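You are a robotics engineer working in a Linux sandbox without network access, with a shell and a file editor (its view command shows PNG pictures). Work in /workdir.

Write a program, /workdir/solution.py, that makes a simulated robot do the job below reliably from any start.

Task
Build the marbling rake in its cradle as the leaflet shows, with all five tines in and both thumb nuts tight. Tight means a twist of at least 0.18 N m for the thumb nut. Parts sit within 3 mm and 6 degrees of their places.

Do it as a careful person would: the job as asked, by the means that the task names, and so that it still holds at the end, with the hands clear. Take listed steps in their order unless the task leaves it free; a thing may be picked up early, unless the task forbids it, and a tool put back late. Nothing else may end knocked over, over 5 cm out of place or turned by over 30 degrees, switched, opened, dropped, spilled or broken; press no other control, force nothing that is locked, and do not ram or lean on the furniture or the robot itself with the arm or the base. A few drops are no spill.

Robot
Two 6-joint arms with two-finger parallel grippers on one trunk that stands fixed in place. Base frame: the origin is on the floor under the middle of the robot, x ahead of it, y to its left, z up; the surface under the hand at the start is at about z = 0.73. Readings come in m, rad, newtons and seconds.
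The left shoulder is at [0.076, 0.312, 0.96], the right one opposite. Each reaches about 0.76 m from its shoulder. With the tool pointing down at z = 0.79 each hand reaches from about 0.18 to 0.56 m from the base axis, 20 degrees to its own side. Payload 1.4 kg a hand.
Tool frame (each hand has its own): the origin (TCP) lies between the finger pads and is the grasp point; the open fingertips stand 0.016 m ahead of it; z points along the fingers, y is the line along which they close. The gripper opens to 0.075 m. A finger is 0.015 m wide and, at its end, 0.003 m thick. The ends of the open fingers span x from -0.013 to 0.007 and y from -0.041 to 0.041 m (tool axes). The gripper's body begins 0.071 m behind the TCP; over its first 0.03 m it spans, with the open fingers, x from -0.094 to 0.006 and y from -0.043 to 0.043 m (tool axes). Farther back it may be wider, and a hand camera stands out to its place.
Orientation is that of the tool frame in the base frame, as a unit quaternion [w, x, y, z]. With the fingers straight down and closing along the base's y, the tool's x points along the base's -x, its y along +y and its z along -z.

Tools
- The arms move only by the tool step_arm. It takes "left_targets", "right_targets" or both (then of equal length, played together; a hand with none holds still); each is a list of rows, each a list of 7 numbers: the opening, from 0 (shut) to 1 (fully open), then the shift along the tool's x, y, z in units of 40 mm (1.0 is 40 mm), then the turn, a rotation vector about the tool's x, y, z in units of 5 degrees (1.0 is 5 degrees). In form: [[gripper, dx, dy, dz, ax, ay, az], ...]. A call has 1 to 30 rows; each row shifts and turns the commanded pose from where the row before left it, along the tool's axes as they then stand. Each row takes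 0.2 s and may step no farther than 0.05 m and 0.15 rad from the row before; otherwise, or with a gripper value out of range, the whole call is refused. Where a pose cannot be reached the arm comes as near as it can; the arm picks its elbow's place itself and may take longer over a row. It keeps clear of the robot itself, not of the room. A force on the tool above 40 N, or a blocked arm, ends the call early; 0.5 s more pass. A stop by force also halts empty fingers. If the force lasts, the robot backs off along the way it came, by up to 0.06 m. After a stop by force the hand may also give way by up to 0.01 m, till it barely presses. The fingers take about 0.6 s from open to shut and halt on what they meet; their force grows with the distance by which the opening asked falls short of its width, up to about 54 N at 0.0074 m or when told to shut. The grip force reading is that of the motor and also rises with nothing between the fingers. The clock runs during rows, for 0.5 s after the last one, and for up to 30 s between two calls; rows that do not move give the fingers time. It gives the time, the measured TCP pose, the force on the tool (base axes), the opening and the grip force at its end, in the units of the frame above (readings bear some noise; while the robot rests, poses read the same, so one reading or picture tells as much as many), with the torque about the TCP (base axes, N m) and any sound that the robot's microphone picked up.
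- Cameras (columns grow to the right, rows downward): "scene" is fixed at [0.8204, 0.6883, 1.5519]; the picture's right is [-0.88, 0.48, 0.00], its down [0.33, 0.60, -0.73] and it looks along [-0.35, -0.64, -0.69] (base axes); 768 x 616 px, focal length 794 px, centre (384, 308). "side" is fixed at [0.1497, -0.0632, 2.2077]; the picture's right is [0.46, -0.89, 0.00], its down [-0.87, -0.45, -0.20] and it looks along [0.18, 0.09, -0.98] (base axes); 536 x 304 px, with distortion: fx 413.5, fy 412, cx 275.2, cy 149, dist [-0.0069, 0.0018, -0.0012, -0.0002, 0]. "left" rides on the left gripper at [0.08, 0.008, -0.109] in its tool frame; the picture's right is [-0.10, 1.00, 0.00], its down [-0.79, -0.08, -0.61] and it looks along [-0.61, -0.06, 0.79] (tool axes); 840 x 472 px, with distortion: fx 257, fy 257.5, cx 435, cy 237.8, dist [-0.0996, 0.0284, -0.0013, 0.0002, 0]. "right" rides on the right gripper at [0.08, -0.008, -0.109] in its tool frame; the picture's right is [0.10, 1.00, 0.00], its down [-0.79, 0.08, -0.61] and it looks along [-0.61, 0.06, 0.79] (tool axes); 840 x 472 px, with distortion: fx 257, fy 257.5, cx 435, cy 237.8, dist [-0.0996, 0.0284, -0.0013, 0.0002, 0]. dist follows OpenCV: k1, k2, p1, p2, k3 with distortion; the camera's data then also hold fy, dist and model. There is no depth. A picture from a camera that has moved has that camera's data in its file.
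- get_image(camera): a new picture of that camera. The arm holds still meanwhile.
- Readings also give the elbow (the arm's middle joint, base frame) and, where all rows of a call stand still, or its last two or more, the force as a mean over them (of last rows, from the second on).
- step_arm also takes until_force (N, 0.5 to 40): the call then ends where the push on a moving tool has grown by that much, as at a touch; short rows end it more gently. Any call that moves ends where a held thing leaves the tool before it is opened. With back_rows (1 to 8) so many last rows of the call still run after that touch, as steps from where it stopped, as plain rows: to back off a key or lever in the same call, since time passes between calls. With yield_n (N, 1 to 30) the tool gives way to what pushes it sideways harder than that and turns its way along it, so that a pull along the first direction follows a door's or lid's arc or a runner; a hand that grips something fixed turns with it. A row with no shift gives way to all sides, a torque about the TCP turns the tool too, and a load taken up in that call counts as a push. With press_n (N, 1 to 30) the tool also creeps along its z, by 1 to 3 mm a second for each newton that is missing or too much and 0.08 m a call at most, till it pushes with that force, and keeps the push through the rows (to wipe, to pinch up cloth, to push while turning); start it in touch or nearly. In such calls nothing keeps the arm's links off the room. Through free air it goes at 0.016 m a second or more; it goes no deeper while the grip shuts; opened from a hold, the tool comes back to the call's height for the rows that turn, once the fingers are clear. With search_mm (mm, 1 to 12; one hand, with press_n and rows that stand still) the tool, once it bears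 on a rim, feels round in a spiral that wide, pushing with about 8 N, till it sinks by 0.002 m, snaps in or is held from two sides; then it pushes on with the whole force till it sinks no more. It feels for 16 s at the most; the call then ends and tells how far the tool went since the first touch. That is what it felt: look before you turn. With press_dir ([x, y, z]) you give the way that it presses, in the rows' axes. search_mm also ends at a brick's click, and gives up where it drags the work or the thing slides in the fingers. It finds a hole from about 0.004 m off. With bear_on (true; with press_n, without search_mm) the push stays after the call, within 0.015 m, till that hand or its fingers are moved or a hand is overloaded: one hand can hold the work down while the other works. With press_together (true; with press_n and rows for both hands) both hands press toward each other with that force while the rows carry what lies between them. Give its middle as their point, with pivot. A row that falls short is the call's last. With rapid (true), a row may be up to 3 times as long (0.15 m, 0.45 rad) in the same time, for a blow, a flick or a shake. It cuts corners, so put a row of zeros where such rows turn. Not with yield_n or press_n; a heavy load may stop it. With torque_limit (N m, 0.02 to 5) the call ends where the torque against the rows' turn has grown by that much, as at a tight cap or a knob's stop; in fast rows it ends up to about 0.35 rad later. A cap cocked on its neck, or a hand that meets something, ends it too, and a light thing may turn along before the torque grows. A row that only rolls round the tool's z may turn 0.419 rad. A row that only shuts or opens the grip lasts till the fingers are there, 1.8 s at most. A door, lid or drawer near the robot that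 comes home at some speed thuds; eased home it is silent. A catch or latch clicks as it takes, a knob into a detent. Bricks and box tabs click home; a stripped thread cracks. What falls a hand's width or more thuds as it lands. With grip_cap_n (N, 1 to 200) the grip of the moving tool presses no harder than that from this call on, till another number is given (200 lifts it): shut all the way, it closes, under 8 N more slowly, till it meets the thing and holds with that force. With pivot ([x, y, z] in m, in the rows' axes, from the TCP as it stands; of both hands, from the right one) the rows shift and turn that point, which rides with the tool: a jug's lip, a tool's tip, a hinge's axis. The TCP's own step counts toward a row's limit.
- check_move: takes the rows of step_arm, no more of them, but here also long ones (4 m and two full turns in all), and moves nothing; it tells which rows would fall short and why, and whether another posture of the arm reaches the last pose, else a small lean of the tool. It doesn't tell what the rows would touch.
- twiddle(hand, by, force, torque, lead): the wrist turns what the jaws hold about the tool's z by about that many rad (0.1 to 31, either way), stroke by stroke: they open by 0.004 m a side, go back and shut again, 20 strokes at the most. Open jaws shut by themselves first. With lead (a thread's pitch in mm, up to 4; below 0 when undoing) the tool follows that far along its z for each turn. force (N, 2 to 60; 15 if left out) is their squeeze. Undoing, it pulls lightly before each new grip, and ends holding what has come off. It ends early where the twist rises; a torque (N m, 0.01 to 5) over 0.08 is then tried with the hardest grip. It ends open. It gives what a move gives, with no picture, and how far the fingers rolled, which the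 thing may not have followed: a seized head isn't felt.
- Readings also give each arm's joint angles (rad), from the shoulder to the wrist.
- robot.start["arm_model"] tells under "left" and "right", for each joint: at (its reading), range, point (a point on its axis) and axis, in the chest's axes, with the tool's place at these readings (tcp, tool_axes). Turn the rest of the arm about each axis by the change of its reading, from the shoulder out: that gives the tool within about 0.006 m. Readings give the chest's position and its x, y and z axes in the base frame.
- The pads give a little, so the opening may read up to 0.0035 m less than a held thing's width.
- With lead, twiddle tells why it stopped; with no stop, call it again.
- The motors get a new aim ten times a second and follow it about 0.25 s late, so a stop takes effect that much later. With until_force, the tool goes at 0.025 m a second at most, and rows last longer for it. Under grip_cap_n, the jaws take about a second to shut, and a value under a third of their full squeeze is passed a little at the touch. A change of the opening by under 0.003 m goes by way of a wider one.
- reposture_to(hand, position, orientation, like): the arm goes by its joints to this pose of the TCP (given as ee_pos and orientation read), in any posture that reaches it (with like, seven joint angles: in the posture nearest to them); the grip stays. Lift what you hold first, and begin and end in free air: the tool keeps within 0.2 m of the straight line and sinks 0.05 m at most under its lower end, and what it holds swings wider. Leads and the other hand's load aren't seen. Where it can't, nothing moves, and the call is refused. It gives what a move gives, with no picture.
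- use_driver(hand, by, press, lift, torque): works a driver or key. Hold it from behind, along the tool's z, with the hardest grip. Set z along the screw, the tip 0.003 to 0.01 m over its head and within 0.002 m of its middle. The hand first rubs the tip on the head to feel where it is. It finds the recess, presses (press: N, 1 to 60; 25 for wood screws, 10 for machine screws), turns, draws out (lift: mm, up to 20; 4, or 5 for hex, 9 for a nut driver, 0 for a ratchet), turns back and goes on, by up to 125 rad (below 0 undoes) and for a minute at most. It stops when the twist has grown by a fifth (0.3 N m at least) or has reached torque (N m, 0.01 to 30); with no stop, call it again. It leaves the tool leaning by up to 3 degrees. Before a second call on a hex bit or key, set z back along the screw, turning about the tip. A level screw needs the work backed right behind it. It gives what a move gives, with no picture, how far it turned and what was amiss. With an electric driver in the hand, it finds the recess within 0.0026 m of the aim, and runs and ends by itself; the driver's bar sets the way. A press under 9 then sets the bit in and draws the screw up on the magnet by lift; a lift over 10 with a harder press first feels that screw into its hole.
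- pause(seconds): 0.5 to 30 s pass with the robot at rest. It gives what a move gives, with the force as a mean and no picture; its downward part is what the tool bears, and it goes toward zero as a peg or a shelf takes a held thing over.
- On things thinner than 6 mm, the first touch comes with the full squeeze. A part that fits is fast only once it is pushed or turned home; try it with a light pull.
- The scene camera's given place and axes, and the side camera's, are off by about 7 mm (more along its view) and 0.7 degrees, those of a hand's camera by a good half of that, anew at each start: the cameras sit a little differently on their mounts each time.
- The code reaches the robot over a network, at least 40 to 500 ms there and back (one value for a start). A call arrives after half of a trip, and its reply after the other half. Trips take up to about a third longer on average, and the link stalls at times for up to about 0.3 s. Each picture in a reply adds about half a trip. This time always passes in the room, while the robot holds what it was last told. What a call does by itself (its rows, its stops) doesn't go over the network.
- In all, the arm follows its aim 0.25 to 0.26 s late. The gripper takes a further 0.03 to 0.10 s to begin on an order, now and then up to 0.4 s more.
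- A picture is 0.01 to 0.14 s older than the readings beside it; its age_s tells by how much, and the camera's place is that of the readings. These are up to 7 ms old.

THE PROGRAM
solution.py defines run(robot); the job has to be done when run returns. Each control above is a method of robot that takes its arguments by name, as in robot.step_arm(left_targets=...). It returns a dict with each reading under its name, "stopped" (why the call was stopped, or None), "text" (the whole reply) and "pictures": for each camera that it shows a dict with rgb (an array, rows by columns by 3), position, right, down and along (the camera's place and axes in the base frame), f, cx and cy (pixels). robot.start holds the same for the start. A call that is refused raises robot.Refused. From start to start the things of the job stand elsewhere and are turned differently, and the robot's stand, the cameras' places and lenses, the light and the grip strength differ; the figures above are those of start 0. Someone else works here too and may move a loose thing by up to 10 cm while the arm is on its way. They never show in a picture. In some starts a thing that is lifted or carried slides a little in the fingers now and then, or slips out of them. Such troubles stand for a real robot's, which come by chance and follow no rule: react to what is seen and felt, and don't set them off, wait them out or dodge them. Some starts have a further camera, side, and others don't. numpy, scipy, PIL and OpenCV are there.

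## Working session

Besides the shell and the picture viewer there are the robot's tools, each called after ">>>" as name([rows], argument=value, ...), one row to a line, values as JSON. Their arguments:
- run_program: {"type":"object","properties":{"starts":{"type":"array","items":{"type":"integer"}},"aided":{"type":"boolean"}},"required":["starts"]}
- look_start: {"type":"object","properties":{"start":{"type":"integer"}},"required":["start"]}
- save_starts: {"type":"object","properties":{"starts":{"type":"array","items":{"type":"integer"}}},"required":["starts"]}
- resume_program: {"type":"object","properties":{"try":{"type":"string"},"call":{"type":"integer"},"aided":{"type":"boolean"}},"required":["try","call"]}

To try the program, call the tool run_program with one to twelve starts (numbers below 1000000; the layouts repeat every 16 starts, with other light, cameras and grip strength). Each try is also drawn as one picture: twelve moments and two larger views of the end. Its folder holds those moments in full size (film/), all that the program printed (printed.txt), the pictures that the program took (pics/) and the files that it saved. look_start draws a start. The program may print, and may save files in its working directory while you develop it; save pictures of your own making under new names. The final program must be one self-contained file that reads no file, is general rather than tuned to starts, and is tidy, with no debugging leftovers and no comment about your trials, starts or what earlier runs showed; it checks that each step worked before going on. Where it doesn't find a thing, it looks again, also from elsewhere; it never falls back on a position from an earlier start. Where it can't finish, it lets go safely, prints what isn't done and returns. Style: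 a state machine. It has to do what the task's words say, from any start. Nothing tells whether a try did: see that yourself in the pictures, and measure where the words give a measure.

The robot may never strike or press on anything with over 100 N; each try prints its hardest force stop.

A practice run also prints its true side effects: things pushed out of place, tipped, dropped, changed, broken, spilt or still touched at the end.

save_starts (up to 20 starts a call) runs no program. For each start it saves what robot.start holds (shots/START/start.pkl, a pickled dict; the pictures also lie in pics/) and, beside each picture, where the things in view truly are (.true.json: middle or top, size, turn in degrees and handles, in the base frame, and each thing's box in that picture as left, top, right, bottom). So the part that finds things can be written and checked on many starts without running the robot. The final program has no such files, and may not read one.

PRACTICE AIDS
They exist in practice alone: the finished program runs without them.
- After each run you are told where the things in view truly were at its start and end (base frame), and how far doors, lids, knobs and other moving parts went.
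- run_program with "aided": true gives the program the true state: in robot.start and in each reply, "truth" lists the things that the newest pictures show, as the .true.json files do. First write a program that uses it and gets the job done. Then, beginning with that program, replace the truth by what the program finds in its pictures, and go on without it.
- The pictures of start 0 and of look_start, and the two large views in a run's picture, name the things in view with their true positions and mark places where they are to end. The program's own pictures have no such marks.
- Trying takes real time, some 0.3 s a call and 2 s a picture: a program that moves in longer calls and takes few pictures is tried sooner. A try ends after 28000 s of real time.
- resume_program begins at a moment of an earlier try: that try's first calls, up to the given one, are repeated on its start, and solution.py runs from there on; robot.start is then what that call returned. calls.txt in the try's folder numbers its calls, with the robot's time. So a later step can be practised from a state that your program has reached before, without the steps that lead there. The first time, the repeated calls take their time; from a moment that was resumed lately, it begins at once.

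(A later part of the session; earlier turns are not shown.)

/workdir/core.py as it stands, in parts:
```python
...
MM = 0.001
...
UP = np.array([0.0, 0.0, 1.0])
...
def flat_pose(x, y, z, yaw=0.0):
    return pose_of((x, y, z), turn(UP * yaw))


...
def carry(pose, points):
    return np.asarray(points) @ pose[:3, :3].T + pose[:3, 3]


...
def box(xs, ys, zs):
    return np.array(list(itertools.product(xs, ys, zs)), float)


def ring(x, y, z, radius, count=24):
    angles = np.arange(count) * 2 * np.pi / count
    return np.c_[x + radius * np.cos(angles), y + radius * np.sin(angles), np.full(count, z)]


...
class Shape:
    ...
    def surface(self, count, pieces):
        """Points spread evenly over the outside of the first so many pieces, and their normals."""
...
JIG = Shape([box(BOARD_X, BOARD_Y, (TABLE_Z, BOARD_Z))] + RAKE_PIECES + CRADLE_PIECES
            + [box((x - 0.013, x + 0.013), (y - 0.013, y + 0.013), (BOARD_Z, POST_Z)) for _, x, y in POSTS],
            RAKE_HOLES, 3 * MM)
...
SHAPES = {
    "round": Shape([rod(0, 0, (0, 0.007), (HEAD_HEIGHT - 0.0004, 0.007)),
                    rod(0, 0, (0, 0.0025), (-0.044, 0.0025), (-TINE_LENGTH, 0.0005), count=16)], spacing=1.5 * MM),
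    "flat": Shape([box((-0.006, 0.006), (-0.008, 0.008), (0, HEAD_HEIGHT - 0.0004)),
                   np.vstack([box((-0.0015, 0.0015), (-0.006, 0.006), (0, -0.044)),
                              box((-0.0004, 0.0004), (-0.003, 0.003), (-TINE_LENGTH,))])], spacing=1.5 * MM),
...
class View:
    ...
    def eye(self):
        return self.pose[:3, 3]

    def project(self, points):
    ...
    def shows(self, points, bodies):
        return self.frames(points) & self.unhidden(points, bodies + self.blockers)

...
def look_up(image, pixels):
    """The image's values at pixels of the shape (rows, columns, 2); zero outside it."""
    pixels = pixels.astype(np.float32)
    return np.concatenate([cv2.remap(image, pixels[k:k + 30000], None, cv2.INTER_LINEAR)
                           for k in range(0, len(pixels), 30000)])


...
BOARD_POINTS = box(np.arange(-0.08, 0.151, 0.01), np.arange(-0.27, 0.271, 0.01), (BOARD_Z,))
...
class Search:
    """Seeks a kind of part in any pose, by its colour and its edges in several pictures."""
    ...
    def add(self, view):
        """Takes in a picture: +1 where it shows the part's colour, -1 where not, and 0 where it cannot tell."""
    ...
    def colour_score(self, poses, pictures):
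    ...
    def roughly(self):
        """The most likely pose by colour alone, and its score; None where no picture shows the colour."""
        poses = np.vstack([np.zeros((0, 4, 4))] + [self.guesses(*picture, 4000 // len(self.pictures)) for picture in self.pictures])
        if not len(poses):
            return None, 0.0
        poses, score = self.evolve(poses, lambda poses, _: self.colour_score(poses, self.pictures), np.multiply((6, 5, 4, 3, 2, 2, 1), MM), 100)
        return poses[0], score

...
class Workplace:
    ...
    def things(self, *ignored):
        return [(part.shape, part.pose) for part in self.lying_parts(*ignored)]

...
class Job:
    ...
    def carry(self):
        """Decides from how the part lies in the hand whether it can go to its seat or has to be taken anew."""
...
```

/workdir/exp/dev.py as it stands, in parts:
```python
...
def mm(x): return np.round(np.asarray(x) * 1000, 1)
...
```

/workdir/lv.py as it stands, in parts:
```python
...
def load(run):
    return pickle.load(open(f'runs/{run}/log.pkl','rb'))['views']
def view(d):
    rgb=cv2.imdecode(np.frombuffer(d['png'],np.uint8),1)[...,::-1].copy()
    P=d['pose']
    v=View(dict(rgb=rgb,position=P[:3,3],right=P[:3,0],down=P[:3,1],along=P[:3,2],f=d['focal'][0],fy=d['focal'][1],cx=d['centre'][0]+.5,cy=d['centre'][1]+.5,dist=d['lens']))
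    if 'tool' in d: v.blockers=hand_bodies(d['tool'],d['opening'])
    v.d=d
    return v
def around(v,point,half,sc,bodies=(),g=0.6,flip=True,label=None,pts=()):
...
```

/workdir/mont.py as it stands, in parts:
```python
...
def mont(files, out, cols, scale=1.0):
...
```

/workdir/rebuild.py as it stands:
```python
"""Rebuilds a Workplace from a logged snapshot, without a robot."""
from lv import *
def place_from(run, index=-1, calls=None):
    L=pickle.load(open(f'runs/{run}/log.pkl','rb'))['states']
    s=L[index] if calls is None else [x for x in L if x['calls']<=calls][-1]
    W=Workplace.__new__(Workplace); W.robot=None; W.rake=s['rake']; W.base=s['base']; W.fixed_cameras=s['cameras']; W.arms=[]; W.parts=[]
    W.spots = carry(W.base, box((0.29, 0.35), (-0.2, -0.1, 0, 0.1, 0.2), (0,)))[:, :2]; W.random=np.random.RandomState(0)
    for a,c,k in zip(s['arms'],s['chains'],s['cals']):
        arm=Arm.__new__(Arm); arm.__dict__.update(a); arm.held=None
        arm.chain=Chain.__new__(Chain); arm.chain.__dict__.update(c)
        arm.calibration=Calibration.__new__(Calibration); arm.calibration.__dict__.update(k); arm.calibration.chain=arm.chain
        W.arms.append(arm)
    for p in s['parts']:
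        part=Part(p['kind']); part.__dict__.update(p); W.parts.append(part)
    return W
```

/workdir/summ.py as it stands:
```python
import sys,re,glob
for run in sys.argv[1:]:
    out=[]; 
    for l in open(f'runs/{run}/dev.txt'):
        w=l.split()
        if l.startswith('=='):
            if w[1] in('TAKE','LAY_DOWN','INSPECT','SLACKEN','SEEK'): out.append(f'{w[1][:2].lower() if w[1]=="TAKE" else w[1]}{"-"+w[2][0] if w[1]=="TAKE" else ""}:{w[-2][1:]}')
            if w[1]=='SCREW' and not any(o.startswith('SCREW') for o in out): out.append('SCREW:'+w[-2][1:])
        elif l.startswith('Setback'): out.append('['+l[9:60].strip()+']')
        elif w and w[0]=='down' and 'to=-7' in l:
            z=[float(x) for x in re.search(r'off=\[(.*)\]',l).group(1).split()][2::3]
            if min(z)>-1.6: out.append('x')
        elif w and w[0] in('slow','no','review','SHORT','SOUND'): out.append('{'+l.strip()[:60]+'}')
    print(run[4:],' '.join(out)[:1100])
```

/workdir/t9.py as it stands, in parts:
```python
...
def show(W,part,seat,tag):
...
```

```bash
cd /workdir && python summ.py 024_start32 024_start33 024_start34 024_start35 024_start39 024_start44 024_start45 | cut -c1-700; grep -n -B7 -A12 "not where" runs/024_start45/dev.txt | cut -c1-170; grep -n "exact" runs/024_start45/dev.txt; sed -n '/== SEEK/,/== CHOOSE/p' runs/024_start47/dev.txt | head -50 | cut -c1-150
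```

```text
start32 SEEK:20 ta-r:29 ta-r:55 ta-r:94 ta-f:121 ta-f:154 ta-h:188 x x ta-t:240 x x x x x ta-t:328 SCREW:361 INSPECT:706
start33 SEEK:20 ta-r:27 ta-r:53 ta-r:92 ta-f:117 ta-f:153 ta-h:190 ta-t:224 ta-t:254 SCREW:282 INSPECT:606
start34 SEEK:22 ta-t:39 {review was=0.0 now=0.0} LAY_DOWN:50 ta-r:61 ta-r:98 ta-r:126 x ta-f:166 ta-f:197 ta-h:227 ta-t:266 x x ta-t:330 SCREW:354 INSPECT:693
start35 SEEK:20 ta-t:30 {review was=0.0 now=0.0} LAY_DOWN:47 ta-r:57 ta-r:93 ta-r:123 ta-f:165 ta-f:197 ta-h:227 ta-t:257 ta-t:283 x x SCREW:342 INSPECT:701
start39 SEEK:20 ta-r:27 ta-r:64 ta-r:95 ta-f:138 ta-f:173 x ta-h:212 LAY_DOWN:225 ta-h:235 ta-t:263 ta-t:299 {review was=0.4014626145362854 now=0.8450271487236023} [the thumb nut lies otherwise than it seemed] SEEK:305 ta-t:305 x SCREW:346 INSPECT:678
start44 SEEK:20 ta-r:28 ta-r:60 ta-r:88 ta-f:120 ta-f:153 ta-h:178 x ta-t:225 x ta-t:257 x x x x SCREW:332 INSPECT:704
start45 SEEK:20 ta-r:28 x ta-r:69 ta-r:105 ta-f:135 ta-f:167 ta-h:197 ta-t:240 ta-t:272 [the thumb nut is not where it was] SEEK:278 ta-t:284 SCREW:312 INSPECT:642
237-     measure nut 0.89/62 [-0.7 -0.  -0.4 -0.5 -0.7 -0.2] z 826.5
238-   fitted off=[ 0.1 -0.2 -0.3 -0.2 -0.6 -5.3] support=0.887944757938385 count=62
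239-== CHOOSE thumb nut c272 t716
240-   plan part=thumb nut worth=1.0 arm=right g=84 heading=-1 lean=17 side=-12 fitting=True
241-== TAKE thumb nut c272 t721
242-110 r take c276 0.93  [0.8 0.5 1.1] 
243-     measure nut 0.39/65 [0. 0. 0. 0. 0. 0.] z 742.7
244:Setback: the thumb nut is not where it was
245-== RECOVER thumb nut c276 t730
246-== SEEK thumb nut c278 t733
247-113 r look_at c284 0.98  [ 0.1 -0.5 -0.6] 
248-   exact kind=nut score=1.27 at=[  21.2 -238.9  742.6] tilt=1 support=0.91 count=71 n=1 near=1 looks=1
249-== CHOOSE thumb nut c284 t746
250-   plan part=thumb nut worth=1.0 arm=right g=84 heading=5 lean=30 side=0 fitting=True
251-== TAKE thumb nut c284 t748
252-114 r take c287 0.89  [-0.6  0.3 -0.2] 
253-     measure nut 0.85/68 [-0.9  0.5  0.1 -1.   1.6 -0.4] z 742.7
254-115 r align c289 0.87  [-0.   0.1 -0.1] 
255-     measure nut 0.91/71 [-0.1 -0.  -0.3 -0.7  5.3  0.7] z 742.4
256-116 r align c291 0.83  [ 0.1 -0.3 -0.1] 
13:   exact kind=handle score=1.34 at=[-132.6  -38.4  736.9] tilt=5 support=0.79 count=711 n=3 near=0 looks=1
15:   exact kind=nut score=1.57 at=[ 56.3 152.3 742.8] tilt=3 support=0.93 count=54 n=1 near=1 looks=1
17:   exact kind=nut score=1.47 at=[  17.3 -241.5  742.8] tilt=21 support=0.9 count=49 n=1 near=1 looks=1
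248:   exact kind=nut score=1.27 at=[  21.2 -238.9  742.6] tilt=1 support=0.91 count=71 n=1 near=1 looks=1
== SEEK None c20 t69
10 r look_at c22 0.93  [-0.1  0.2 -0.5] 
   exact kind=handle score=1.25 at=[121.9  16.9 740.9] tilt=1 support=0.87 count=266 n=1 near=0 looks=1
11 r look_at c25 0.93  [-0.3 -0.7  0.5] 
   exact kind=nut score=1.37 at=[-30.8   5.9 741. ] tilt=2 support=0.81 count=157 n=3 near=0 looks=1
12 l look_at c28 0.98  [-1.   2.4  4.4] 
13 r look_at c31 0.98  [ 0.6  1.3 -2.1] 
14 r look_at c34 0.90  [0.6 0.6 1.1] 
15 r look_at c37 0.89  [-0.4 -0.4 -0.2] 
   exact kind=nut score=1.11 at=[  -0.9 -134.2  746.9] tilt=56 support=0.43 count=43 n=1 near=1 looks=1
16 r look_at c39 0.93  [ 0.1 -0.5 -0.5] 
17 r look_at c41 0.94  [0.6 0.1 0.1] 
18 r look_at c43 0.92  [-0.4  0.3 -0.8] 
19 l look_at c46 0.83  [-0.9 -2.7 -0.7] 
20 l look_at c49 0.93  [2.9 3.3 1.3] 
21 l look_at c52 0.84  [-0.9  0.3 -1.1] 
22 l look_at c54 0.87  [ 0.2 -0.2 -1. ] 
23 l look_at c56 0.95  [-0.2 -0.5  0.6] 
Setback: a thumb nut is nowhere to be seen
== RECOVER None c56 t392
== SEEK None c56 t392
26 l look_at c61 0.93  [0.2 1.3 0.2] 
27 r look_at c64 0.92  [-0.  -0.8  0.5] 
28 l look_at c67 0.97  [-0.8 -0.7 -0.3] 
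29 l look_at c69 0.94  [-0.6  0.5  0.6] 
30 l look_at c71 0.97  [-0.   0.5 -0.2] 
   exact kind=nut score=0.59 at=[-134.2   -5.1  739.8] tilt=67 support=0.62 count=56 n=1 near=1 looks=1
31 r look_at c74 0.88  [-1.   0.3 -0.6] 
   exact kind=nut score=0.65 at=[-131.7    2.3  730.1] tilt=2 support=0.89 count=122 n=2 near=2 looks=2
== CHOOSE None c74 t457
== SEEK handle bar c288 t950
== CHOOSE handle bar c288 t950
```

```bash
cd /workdir && for s in 32 44 43 47; do echo "## $s"; grep -E "^== FIT|down to=-7|plan" runs/024_start$s/dev.txt | cut -c1-110 | tail -22; done
```

```text
## 32
   plan part=flat tine worth=0.91 arm=left g=54 heading=0 lean=65 side=0 fitting=True
== FIT flat tine c135 t466
   down to=-7.0 farther=0.0 off=[-0.3  0.4 -6.9]
   plan part=flat tine worth=0.91 arm=right g=52 heading=0 lean=60 side=0 fitting=True
== FIT flat tine c171 t544
   down to=-7.0 farther=0.0 off=[-1.1  0.2 -5.9]
   plan part=handle bar worth=0.2 arm=left g=64 heading=6 lean=46 side=0 fitting=True
== FIT handle bar c204 t622
   down to=-7.0 farther=0.0 off=[ 3.7 -0.6  0.   4.4 -0.6  0.1]
   down to=-7.0 farther=0.0 off=[ 1.2 -0.7 -0.8  1.1 -0.7 -0.2]
   down to=-7.0 farther=0.0 off=[ 1.  -0.9 -1.6  1.5 -0.9 -0.7]
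   plan part=thumb nut worth=0.97 arm=left g=84 heading=-40 lean=29 side=-2 fitting=True
== FIT thumb nut c256 t719
   down to=-7.0 farther=1.0 off=[ 2.6 -1.  -0.1]
   down to=-7.0 farther=0.9 off=[ 0.7 -0.2 -0.8]
   down to=-7.0 farther=-0.5 off=[ 2.3 -1.3  0.7]
   down to=-7.0 farther=0.7 off=[ 2.3 -1.2  0.1]
   down to=-7.0 farther=0.9 off=[ 1.3 -1.3 -0. ]
   down to=-7.0 farther=0.9 off=[-0.5  0.2 -3.6]
   plan part=thumb nut worth=0.96 arm=right g=86 heading=-6 lean=35 side=0 fitting=True
== FIT thumb nut c346 t910
   down to=-7.0 farther=1.0 off=[-0.2 -0.1 -3.9]
## 44
   down to=-7.0 farther=0.0 off=[-0.1  0.3 -7.6]
   plan part=flat tine worth=0.86 arm=left g=56 heading=0 lean=70 side=0 fitting=True
== FIT flat tine c136 t466
   down to=-7.0 farther=0.0 off=[ 0.2  0.  -8. ]
   plan part=flat tine worth=0.91 arm=right g=54 heading=0 lean=65 side=0 fitting=True
== FIT flat tine c165 t534
   down to=-7.0 farther=0.0 off=[-0.5  0.4 -7.7]
   plan part=handle bar worth=1.35 arm=right g=26 heading=-10 lean=40 side=-1 fitting=True
== FIT handle bar c195 t603
   down to=-7.0 farther=0.0 off=[4.  1.7 0.3 3.4 1.7 0.1]
   down to=-7.0 farther=0.0 off=[ 0.7 -0.4 -3.1  0.5 -0.4 -3.5]
   plan part=thumb nut worth=0.57 arm=left g=82 heading=-29 lean=28 side=-1 fitting=True
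== FIT thumb nut c239 t691
   down to=-7.0 farther=1.0 off=[ 2.  -1.   0.1]
   down to=-7.0 farther=1.2 off=[-0.4  0.1 -3.6]
   plan part=thumb nut worth=0.92 arm=right g=84 heading=76 lean=30 side=1 fitting=True
== FIT thumb nut c276 t771
   down to=-7.0 farther=1.0 off=[-0.1 -0.1 -0.4]
   down to=-7.0 farther=0.4 off=[3.5 2.5 1. ]
   down to=-7.0 farther=1.9 off=[ 0.7  0.4 -0.7]
   down to=-7.0 farther=0.9 off=[ 0.3 -0.2 -0.2]
   down to=-7.0 farther=0.6 off=[-1.  -0.7 -3.2]
## 43
   down to=-7.0 farther=0.0 off=[-0.6  1.  -5.1]
   plan part=flat tine worth=0.99 arm=left g=42 heading=0 lean=35 side=0 fitting=True
== FIT flat tine c174 t575
   down to=-7.0 farther=0.0 off=[-0.3 -0.3 -6. ]
   plan part=flat tine worth=0.89 arm=left g=56 heading=0 lean=70 side=0 fitting=True
== FIT flat tine c213 t649
   down to=-7.0 farther=0.0 off=[-0.3  0.6 -6.9]
   plan part=handle bar worth=0.5 arm=left g=325 heading=-67 lean=55 side=2 fitting=False
   plan part=handle bar worth=0.94 arm=right g=12 heading=-30 lean=29 side=-1 fitting=True
   plan part=handle bar worth=1.28 arm=right g=25 heading=90 lean=35 side=0 fitting=True
   plan part=handle bar worth=1.28 arm=left g=26 heading=-90 lean=40 side=0 fitting=True
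== FIT handle bar c295 t834
   down to=-7.0 farther=0.0 off=[ 3.2 -2.1  0.1  2.9 -2.1  0.1]
   down to=-7.0 farther=0.0 off=[ 0.8 -0.9 -0.5  0.7 -0.9 -0.8]
   down to=-7.0 farther=0.0 off=[ 1.6 -2.7  0.9  2.2 -2.7  0.1]
   down to=-7.0 farther=0.0 off=[-0.3  0.3 -5.1 -0.5  0.3 -5.2]
   plan part=thumb nut worth=0.97 arm=left g=88 heading=5 lean=40 side=0 fitting=True
== FIT thumb nut c370 t1012
   down to=-7.0 farther=1.0 off=[ 0.4  0.1 -3.8]
   plan part=thumb nut worth=0.42 arm=right g=92 heading=33 lean=50 side=1 fitting=True
== FIT thumb nut c398 t1089
   down to=-7.0 farther=1.0 off=[ 0.7  0.7 -3.9]
## 47
   down to=-7.0 farther=0.0 off=[-0.   0.6 -7.2]
   plan part=flat tine worth=0.92 arm=right g=52 heading=0 lean=60 side=0 fitting=True
== FIT flat tine c211 t744
   down to=-7.0 farther=0.0 off=[3.3 1.8 0.3]
   down to=-7.0 farther=0.0 off=[ 0.7  0.8 -4. ]
   plan part=handle bar worth=0.14 arm=right g=324 heading=64 lean=55 side=-9 fitting=False
   plan part=handle bar worth=0.97 arm=right g=12 heading=0 lean=29 side=0 fitting=True
   plan part=handle bar worth=1.29 arm=right g=25 heading=90 lean=35 side=0 fitting=True
   plan part=handle bar worth=1.28 arm=left g=26 heading=-90 lean=40 side=0 fitting=True
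== FIT handle bar c305 t986
   down to=-7.0 farther=0.0 off=[ 2.  -0.9  0.8  1.9 -0.9  0.2]
   down to=-7.0 farther=0.0 off=[ 2.6 -1.4  1.   2.4 -1.4  0.2]
   down to=-7.0 farther=0.0 off=[ 1.7 -0.4 -0.1  1.2 -0.4 -0.4]
   down to=-7.0 farther=0.0 off=[ 2.1 -1.2  1.3  2.  -1.3  0.2]
   down to=-7.0 farther=0.0 off=[-0.9 -0.3 -2.  -0.5 -0.3 -2.7]
   plan part=thumb nut worth=0.96 arm=left g=90 heading=6 lean=43 side=0 fitting=True
== FIT thumb nut c382 t1159
   down to=-7.0 farther=1.0 off=[ 0.1 -0.1 -3.7]
   plan part=thumb nut worth=0.97 arm=right g=84 heading=7 lean=28 side=1 fitting=True
== FIT thumb nut c414 t1235
   down to=-7.0 farther=1.0 off=[ 0.3 -0.1 -0.6]
   down to=-7.0 farther=0.1 off=[-1.3 -0.5 -3.4]
```

```bash
cd /workdir && ls runs/024_start47 shots | head -60; cat runs/024_start47/printed.txt | head; python - <<'E'
import json,glob
for s in (15,13):
  for f in glob.glob(f'shots/{s}/pics/*scene*.true.json'):
    d=json.load(open(f)); d=d if isinstance(d,list) else d.get('things',d)
    for t in d: print(s,t['name'],t.get('centre'),t.get('yaw'),t.get('tilt'))
E
```

```text
runs/024_start47:
calls.txt
dev.txt
film
film.png
log.pkl
pics
printed.txt
solution.py

shots:
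0
1
10
11
12
13
14
15
2
3
4
5
6
7
8
9
Setback: a thumb nut is nowhere to be seen
Setback: the right arm did not get there: out of reach
 ets": rows[first:first + 30]}, **options)
  File "solution.py", line 2154, in g
    if len(CALLS) > CALL_LIMIT or _time.time() - T0 > TIME_LIMIT: raise RuntimeError('dev limit')
                                                                  ^^^^^^^^^^^^^^^^^^^^^^^^^^^^^^^
RuntimeError: dev limit
 calls 713 time 2402
15 round tine [0.52, 0.22, 0.775] -90.0 0
15 round tine [0.52, 0.165, 0.775] -90.0 0
15 round tine [0.52, -0.22, 0.775] -90.0 0
15 flat tine [0.58, 0.195, 0.775] -90.0 0
15 flat tine [0.52, -0.165, 0.775] -90.0 0
15 handle bar [0.677, 0.017, 0.765] -116.0 0
15 thumb nut [0.424, 0.002, 0.738] -169.0 0
15 thumb nut [0.525, 0.006, 0.749] -178.0 0
15 rake head [0.555, 0.0, 0.804] -90.0 0
15 purple poured coaster [0.565, 0.545, 0.734] -86.0 0
15 rake parts board [0.59, 0.0, 0.761] -90.0 0
13 round tine [0.47, 0.17, 0.775] -90.0 0
13 round tine [0.47, 0.115, 0.775] -90.0 0
13 round tine [0.47, -0.27, 0.775] -90.0 0
13 flat tine [0.53, 0.145, 0.775] -90.0 0
13 flat tine [0.47, -0.215, 0.775] -90.0 0
13 handle bar [0.37, -0.088, 0.761] 55.0 6
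13 thumb nut [0.562, 0.102, 0.749] 47.0 0
13 thumb nut [0.527, -0.288, 0.749] 120.0 0
13 purple poured coaster [0.515, 0.495, 0.734] -86.0 0
13 orange poured coaster [0.525, -0.59, 0.734] -93.0 0
```

```bash
cd /workdir && cat > t24.py <<'E'
from rebuild import *
run='024_start47'
ds=load(run); W=place_from(run,calls=56)
print([(p.kind,None if p.pose is None else mm(p.pose[:3,3])) for p in W.parts])
s=Search('nut',W.things())
true=flat_pose(-0.1317,0.0023,0.7301)
ims=[]
for k,d in enumerate(ds[:24]):
    v=view(d); n=len(s.pictures); s.add(v)
    if len(s.pictures)>n:
        own=s.colour_score(true[None],s.pictures[-1:])[0]
        vis=v.shows(carry(true,s.points),[(JIG,np.eye(4))]+W.things()).mean()
        msg=''
        if k>=9:
            pose,score=s.roughly(); msg=f'{mm(pose[:3,3])} {score:.2f}'
        print(k,d['tag'],'dist %.2f vis %.2f own %.2f all %.2f'%(np.linalg.norm(v.eye-true[:3,3]),vis,own,s.colour_score(true[None],s.pictures)[0]),msg)
        if vis>0.3 and len(ims)<12: ims.append(around(v,true[:3,3],(40,30),4,label=k,g=1.0))
mont(ims,'v/show.png',6)
E
python t24.py
```

```text
[('round', array([-35., 220., 793.])), ('round', array([-35., 165., 793.])), ('round', array([ -35., -220.,  793.])), ('flat', array([ 25., 195., 793.])), ('flat', array([ -35., -165.,  793.])), ('handle', array([121.9,  16.9, 740.9])), ('nut', array([-30.8,   5.9, 741. ])), ('nut', None)]
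0 fixed dist 1.14 vis 1.00 own 0.13 all 0.13 
1 fixed dist 1.12 vis 1.00 own -0.02 all 0.10 
2 calibrate dist 0.44 vis 1.00 own 0.01 all 0.09 
3 calibrate dist 0.33 vis 1.00 own 0.04 all 0.09 
4 calibrate dist 0.44 vis 0.21 own 0.00 all 0.09 
5 calibrate dist 0.24 vis 0.20 own 0.33 all 0.23 
6 calibrate dist 0.43 vis 1.00 own 0.18 all 0.28 
7 calibrate dist 0.33 vis 1.00 own 0.24 all 0.33 
8 calibrate dist 0.45 vis 0.28 own -0.00 all 0.33 
9 calibrate dist 0.24 vis 0.17 own 0.34 all 0.42 [-138.3    6.2  736.7] 1.04
10 look_at dist 0.30 vis 1.00 own 0.42 all 0.51 [-136.8    5.   735.6] 1.09
11 look_at dist 0.33 vis 1.00 own -0.65 all 0.27 [-124.7    8.6  749.3] 0.83
12 look_at dist 0.31 vis 1.00 own -0.09 all 0.21 [-129.7   -4.3  735.1] 0.79
13 look_at dist 0.40 vis 0.00 own 0.00 all 0.21 [ -37.9 -175.7  758.1] 0.96
14 look_at dist 0.33 vis 0.00 own 0.00 all 0.21 [  -2.4 -108.4  757.2] 1.06
15 look_at dist 0.24 vis 0.00 own 0.00 all 0.21 [  -4.6 -108.8  758.4] 1.09
16 look_at dist 0.31 vis 1.00 own -0.19 all 0.15 [  -3.6 -108.   757.4] 1.14
17 look_at dist 0.48 vis 1.00 own -0.34 all 0.08 [   1.3 -106.3  757. ] 1.07
18 look_at dist 0.42 vis 1.00 own -0.28 all 0.02 [  -3.6 -109.6  758.9] 1.13
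19 look_at dist 0.44 vis 1.00 own -0.07 all 0.01 [  -0.1 -108.6  757.9] 1.11
20 look_at dist 0.34 vis 0.00 own 0.00 all 0.01 [  -3.4 -106.3  756.7] 1.06
21 look_at dist 0.44 vis 0.43 own -0.09 all -0.01 [  -4.8 -107.9  757.2] 1.14
22 look_at dist 0.41 vis 1.00 own -0.34 all -0.06 [  -5.  -108.5  757.6] 1.12
23 look_at dist 0.36 vis 1.00 own -0.20 all -0.10 [-19.2 212.2 761.3] 1.14
```

View /workdir/v/show.png

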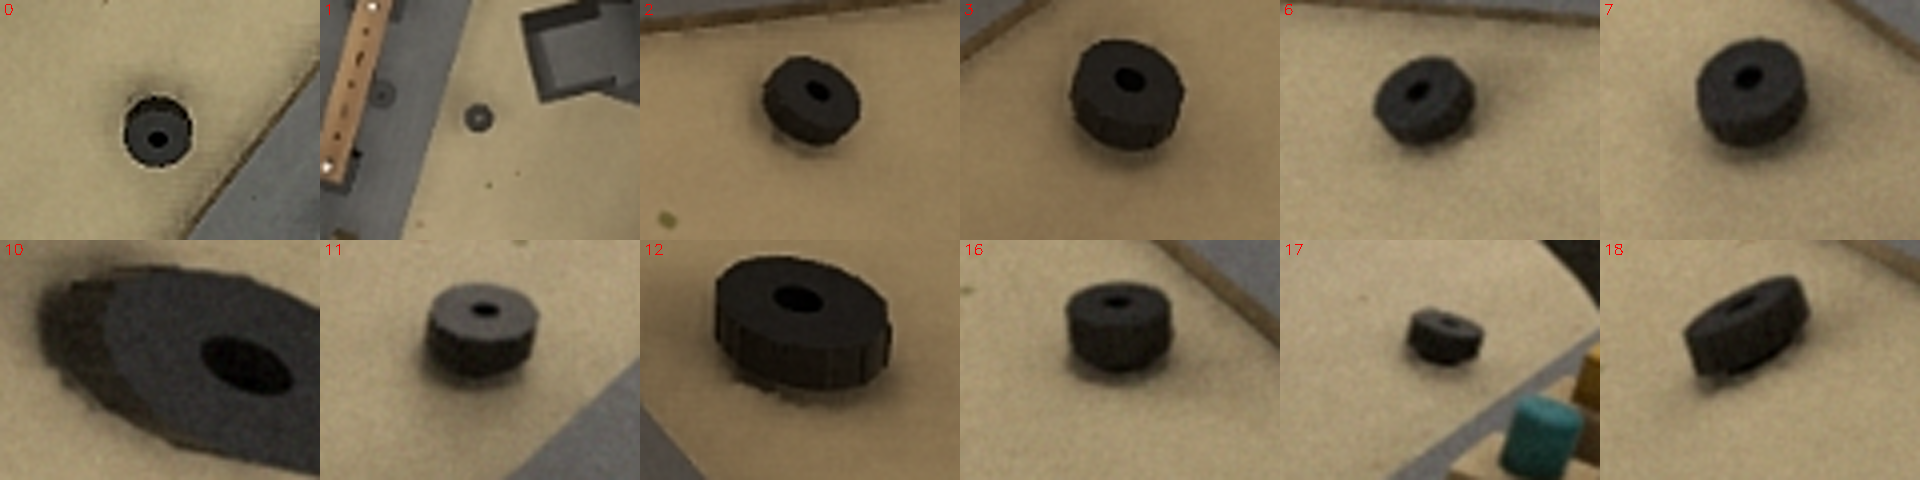

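```bash
cd /workdir && cat > t25.py <<'E'
from rebuild import *
import glob,sys
from multiprocessing import Pool
def one(run):
    ds=load(run); S=pickle.load(open(f'runs/{run}/log.pkl','rb'))['states']
    st=[s for s in S if s['state']=='CHOOSE'][0]
    W=place_from(run,calls=st['calls']); out=[]
    sh=SHAPES['nut']; pts,nrm=sh.surface(300,1)
    inner=(np.linalg.norm(pts[:,:2],axis=1)<0.012)|((pts[:,2]>0.007)&(pts[:,2]<0.015))
    pts,nrm=pts[inner],nrm[inner]
    for k,d in enumerate(ds):
        if d['call']>st['calls']+2 or not d['placed']: continue
        v=view(d)
        board = BOARD_POINTS[v.shows(BOARD_POINTS + MM * UP, [(JIG, np.eye(4))] + W.things())]
        if len(board)<20: continue
        red, green, blue = np.moveaxis(2 * np.log(v.tone + 0.02), 2, 0)
        tints = np.dstack([(red + green + blue) / 3, red - green, green - blue])
        ref=np.median(look_up(tints, v.project(board)[None])[0], axis=0); tints-=ref
        for n in W.parts[6:]:
            P=carry(n.pose,pts); N=nrm@n.pose[:3,:3].T; s=v.eye-P; s/=np.linalg.norm(s,axis=1,keepdims=True)
            ok=((N*s).sum(1)>0.35)&v.shows(P+MM*N,[(JIG,np.eye(4))]+W.things(n))
            if ok.sum()>25 and v.focal[0]/np.linalg.norm(v.eye-P[0])>550:
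                t=look_up(tints,v.project(P[ok])[None])[0]
                out.append((run,k,d['tag'],n.pose[2,3],ref,np.percentile(t,[15,50,85],axis=0)))
    return out
runs=[r.split('/')[1] for r in sorted(glob.glob('runs/02[34]_start*/log.pkl'))]
with Pool(8) as p: R=p.map(one,runs)
pickle.dump(R,open('v/tints.pkl','wb'))
for r in R:
    if not r: continue
    m=np.array([x[5][1] for x in r]); ref=np.array([x[4] for x in r])
    print(r[0][0],len(r),'bright',np.percentile(m[:,0],[10,50,90]),'rg',np.percentile(m[:,1],[10,50,90]),'gb',np.percentile(m[:,2],[10,50,90]),'ref',np.median(ref,0))
E
nproc; python t25.py
```

```text
2multiprocessing.pool.RemoteTraceback: 
"""
Traceback (most recent call last):
  File "/workdir/t25.py", line 6, in one
    st=[s for s in S if s['state']=='CHOOSE'][0]
       ~~~~~~~~~~~~~~~~~~~~~~~~~~~~~~~~~~~~~~^^^
IndexError: list index out of range
"""

The above exception was the direct cause of the following exception:

Traceback (most recent call last):
  File "/workdir/t25.py", line 27, in <module>
    with Pool(8) as p: R=p.map(one,runs)
                         ~~~~~^^^^^^^^^^
IndexError: list index out of range
```

```bash
cd /workdir && sed -i "s/    st=\[s for s in S if s\['state'\]=='CHOOSE'\]\[0\]/    st=[s for s in S if s['state']=='CHOOSE']\n    if not st: return []\n    st=st[0]/; s/Pool(8)/Pool(2)/" t25.py && time python t25.py
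```

```text
024_start32 16 bright [-1.03 -0.93 -0.71] rg [-0.    0.02  0.03] gb [-0.    0.02  0.04] ref [-0.93  0.03 -0.01]
024_start33 13 bright [-1.03 -0.92 -0.59] rg [0.   0.03 0.05] gb [-0.    0.04  0.06] ref [-1.05  0.04 -0.  ]
024_start34 19 bright [-1.11 -0.89 -0.54] rg [0.01 0.03 0.04] gb [0.02 0.03 0.05] ref [-1.    0.03  0.02]
024_start35 15 bright [-1.1  -0.88 -0.78] rg [0.01 0.02 0.02] gb [0.02 0.03 0.04] ref [-0.95  0.02  0.01]
024_start37 16 bright [-0.98 -0.89 -0.47] rg [0.01 0.02 0.03] gb [0.03 0.04 0.05] ref [-1.13  0.04  0.1 ]
024_start38 17 bright [-0.96 -0.73 -0.47] rg [0.02 0.02 0.04] gb [0.02 0.02 0.07] ref [-1.02  0.01  0.02]
024_start39 12 bright [-0.88 -0.81 -0.61] rg [0.02 0.02 0.06] gb [0.02 0.04 0.06] ref [-1.02  0.   -0.03]
024_start40 14 bright [-1.29 -0.85 -0.63] rg [0.02 0.04 0.06] gb [0.03 0.05 0.16] ref [-0.97  0.06  0.06]
024_start43 15 bright [-1.09 -0.98 -0.75] rg [-0.    0.01  0.02] gb [0.01 0.03 0.05] ref [-1.15 -0.05  0.02]
024_start44 10 bright [-1.08 -0.94 -0.72] rg [0.01 0.02 0.04] gb [0.03 0.04 0.06] ref [-0.94  0.05  0.06]
024_start45 9 bright [-0.94 -0.88 -0.78] rg [0.   0.02 0.02] gb [0.02 0.03 0.04] ref [-0.94  0.06  0.06]
024_start47 39 bright [-1.21 -1.   -0.75] rg [0.01 0.04 0.07] gb [0.03 0.06 0.14] ref [-1.05  0.03  0.06]
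real	0m6.836s
user	0m9.828s
sys	0m1.377s
```

```bash
cd /workdir && cat > t26.py <<'E'
from rebuild import *
run='024_start47'
ds=load(run); W=place_from(run,calls=56)
s=Search('nut',W.things())
true=flat_pose(-0.1317,0.0023,0.7301)
ims=[]
for k in (2,3,6,7,11,16):
    v=view(ds[k]); s.add(v); sg=s.pictures[-1][1]
    ims.append(around(v,true[:3,3],(40,30),4,bodies=[(SHAPES['nut'],true)],label=k,g=1.0))
for (v,sg) in s.pictures:
    v.rgb=np.repeat(((sg+1)*127).astype(np.uint8)[...,None],3,2)
    ims.append(around(v,true[:3,3],(40,30),4,bodies=[(SHAPES['nut'],true)],g=1.0))
mont(ims,'v/show.png',6)
E
python t26.py
```

```text
(no output)
```

View /workdir/v/show.png

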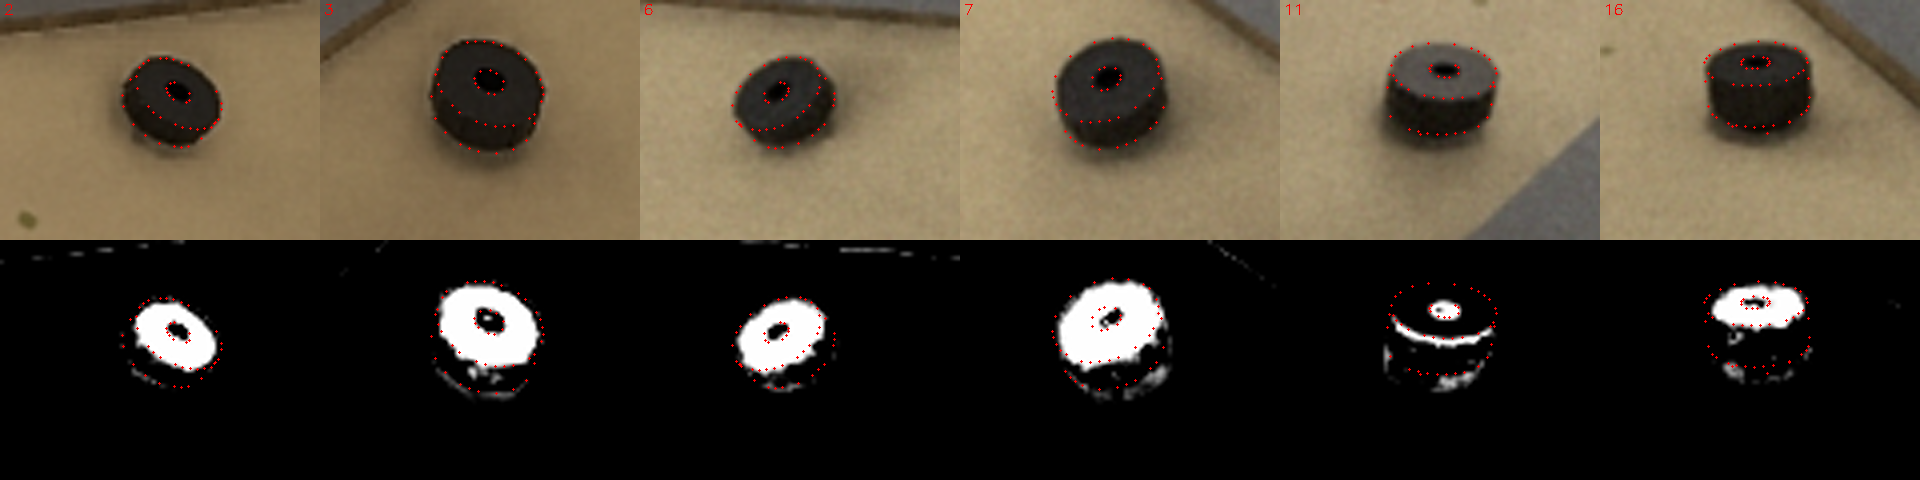

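```bash
cd /workdir && cat > t27.py <<'E'
from rebuild import *
run='024_start47'
ds=load(run); W=place_from(run,calls=56)
true=flat_pose(-0.1317,0.0023,0.7301)
def tint(v):
    board = BOARD_POINTS[v.shows(BOARD_POINTS + MM * UP, [(JIG, np.eye(4))] + W.things())]
    red, green, blue = np.moveaxis(2 * np.log(v.tone + 0.02), 2, 0)
    tints = np.dstack([(red + green + blue) / 3, red - green, green - blue])
    return tints-np.median(look_up(tints, v.project(board)[None])[0], axis=0)
def stat(v,t,P,name):
    ok=v.shows(P,[(JIG,np.eye(4))]+W.things())
    if ok.sum()>3: print('   ',name,np.percentile(look_up(t,v.project(P[ok])[None])[0],[20,50,80],axis=0).T.round(2).tolist())
for k in (2,3,6,7,11,12,16,18):
    v=view(ds[k]); t=tint(v); print(k)
    R=ring(0,0,0.011,0.0146,60); s=v.eye-carry(true,R); f=(R[:,:2]*s[:,:2]).sum(1)/0.0146/np.linalg.norm(s[:,:2],axis=1)>0.5
    stat(v,t,carry(true,R[f]),'side')
    stat(v,t,box((-0.0912,),np.arange(-.2,.2,.005),(0.7355,)),'edge')
    stat(v,t,carry(true,ring(0,0,0,0.03,40)),'table')
    stat(v,t,carry(W.parts[5].pose,box((-0.0085,0.0085),np.arange(-.02,.02,.002),(0.02,0.03))),'handle')
E
python t27.py
```

```text
2
    side [[-1.41, -1.33, -1.2], [0.13, 0.14, 0.15], [0.32, 0.38, 0.43]]
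    edge [[-0.39, -0.33, -0.27], [0.16, 0.18, 0.2], [0.36, 0.38, 0.41]]
    table [[0.29, 0.37, 0.4], [0.08, 0.08, 0.09], [0.22, 0.22, 0.23]]
3
    side [[-1.32, -1.28, -1.25], [0.13, 0.14, 0.15], [0.24, 0.3, 0.35]]
    edge [[-0.28, -0.24, -0.18], [0.15, 0.16, 0.19], [0.32, 0.35, 0.39]]
    table [[0.24, 0.29, 0.31], [0.09, 0.1, 0.1], [0.22, 0.22, 0.23]]
    handle [[-1.22, -1.11, -0.99], [0.43, 0.46, 0.48], [0.43, 0.45, 0.48]]
6
    side [[-1.43, -1.36, -1.22], [0.11, 0.14, 0.16], [0.24, 0.3, 0.38]]
    edge [[-0.31, -0.27, -0.24], [0.14, 0.15, 0.16], [0.29, 0.31, 0.33]]
    table [[0.24, 0.36, 0.38], [0.08, 0.09, 0.09], [0.2, 0.21, 0.22]]
7
    side [[-1.5, -1.43, -1.22], [0.13, 0.14, 0.16], [0.25, 0.28, 0.34]]
    edge [[-0.3, -0.23, -0.14], [0.14, 0.15, 0.16], [0.29, 0.3, 0.32]]
    table [[0.2, 0.28, 0.35], [0.09, 0.09, 0.1], [0.2, 0.21, 0.22]]
    handle [[-1.22, -1.11, -1.01], [0.35, 0.39, 0.41], [0.28, 0.32, 0.37]]
11
    side [[-1.58, -1.47, -1.35], [0.08, 0.11, 0.15], [0.28, 0.32, 0.37]]
    table [[0.2, 0.38, 0.43], [0.07, 0.08, 0.09], [0.17, 0.2, 0.21]]
    handle [[-1.05, -0.81, -0.41], [0.29, 0.31, 0.35], [0.24, 0.28, 0.32]]
12
    side [[-1.5, -1.41, -1.31], [0.13, 0.15, 0.19], [0.31, 0.34, 0.38]]
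    table [[0.19, 0.28, 0.36], [0.09, 0.1, 0.1], [0.22, 0.22, 0.23]]
    handle [[-1.2, -1.09, -0.95], [0.46, 0.48, 0.5], [0.49, 0.52, 0.55]]
16
    side [[-1.45, -1.37, -1.32], [0.11, 0.13, 0.16], [0.28, 0.34, 0.38]]
    edge [[-0.35, -0.3, -0.24], [0.16, 0.17, 0.18], [0.35, 0.37, 0.38]]
    table [[0.23, 0.35, 0.42], [0.08, 0.08, 0.09], [0.21, 0.22, 0.22]]
    handle [[-0.87, -0.75, -0.56], [0.29, 0.31, 0.32], [0.33, 0.35, 0.47]]
18
    side [[-1.56, -1.51, -1.44], [0.12, 0.13, 0.15], [0.31, 0.32, 0.36]]
    edge [[-0.27, -0.19, -0.13], [0.15, 0.16, 0.17], [0.29, 0.31, 0.33]]
    table [[0.27, 0.31, 0.38], [0.09, 0.09, 0.1], [0.21, 0.22, 0.22]]
    handle [[-0.65, -0.6, -0.53], [0.15, 0.18, 0.21], [0.08, 0.17, 0.23]]
```

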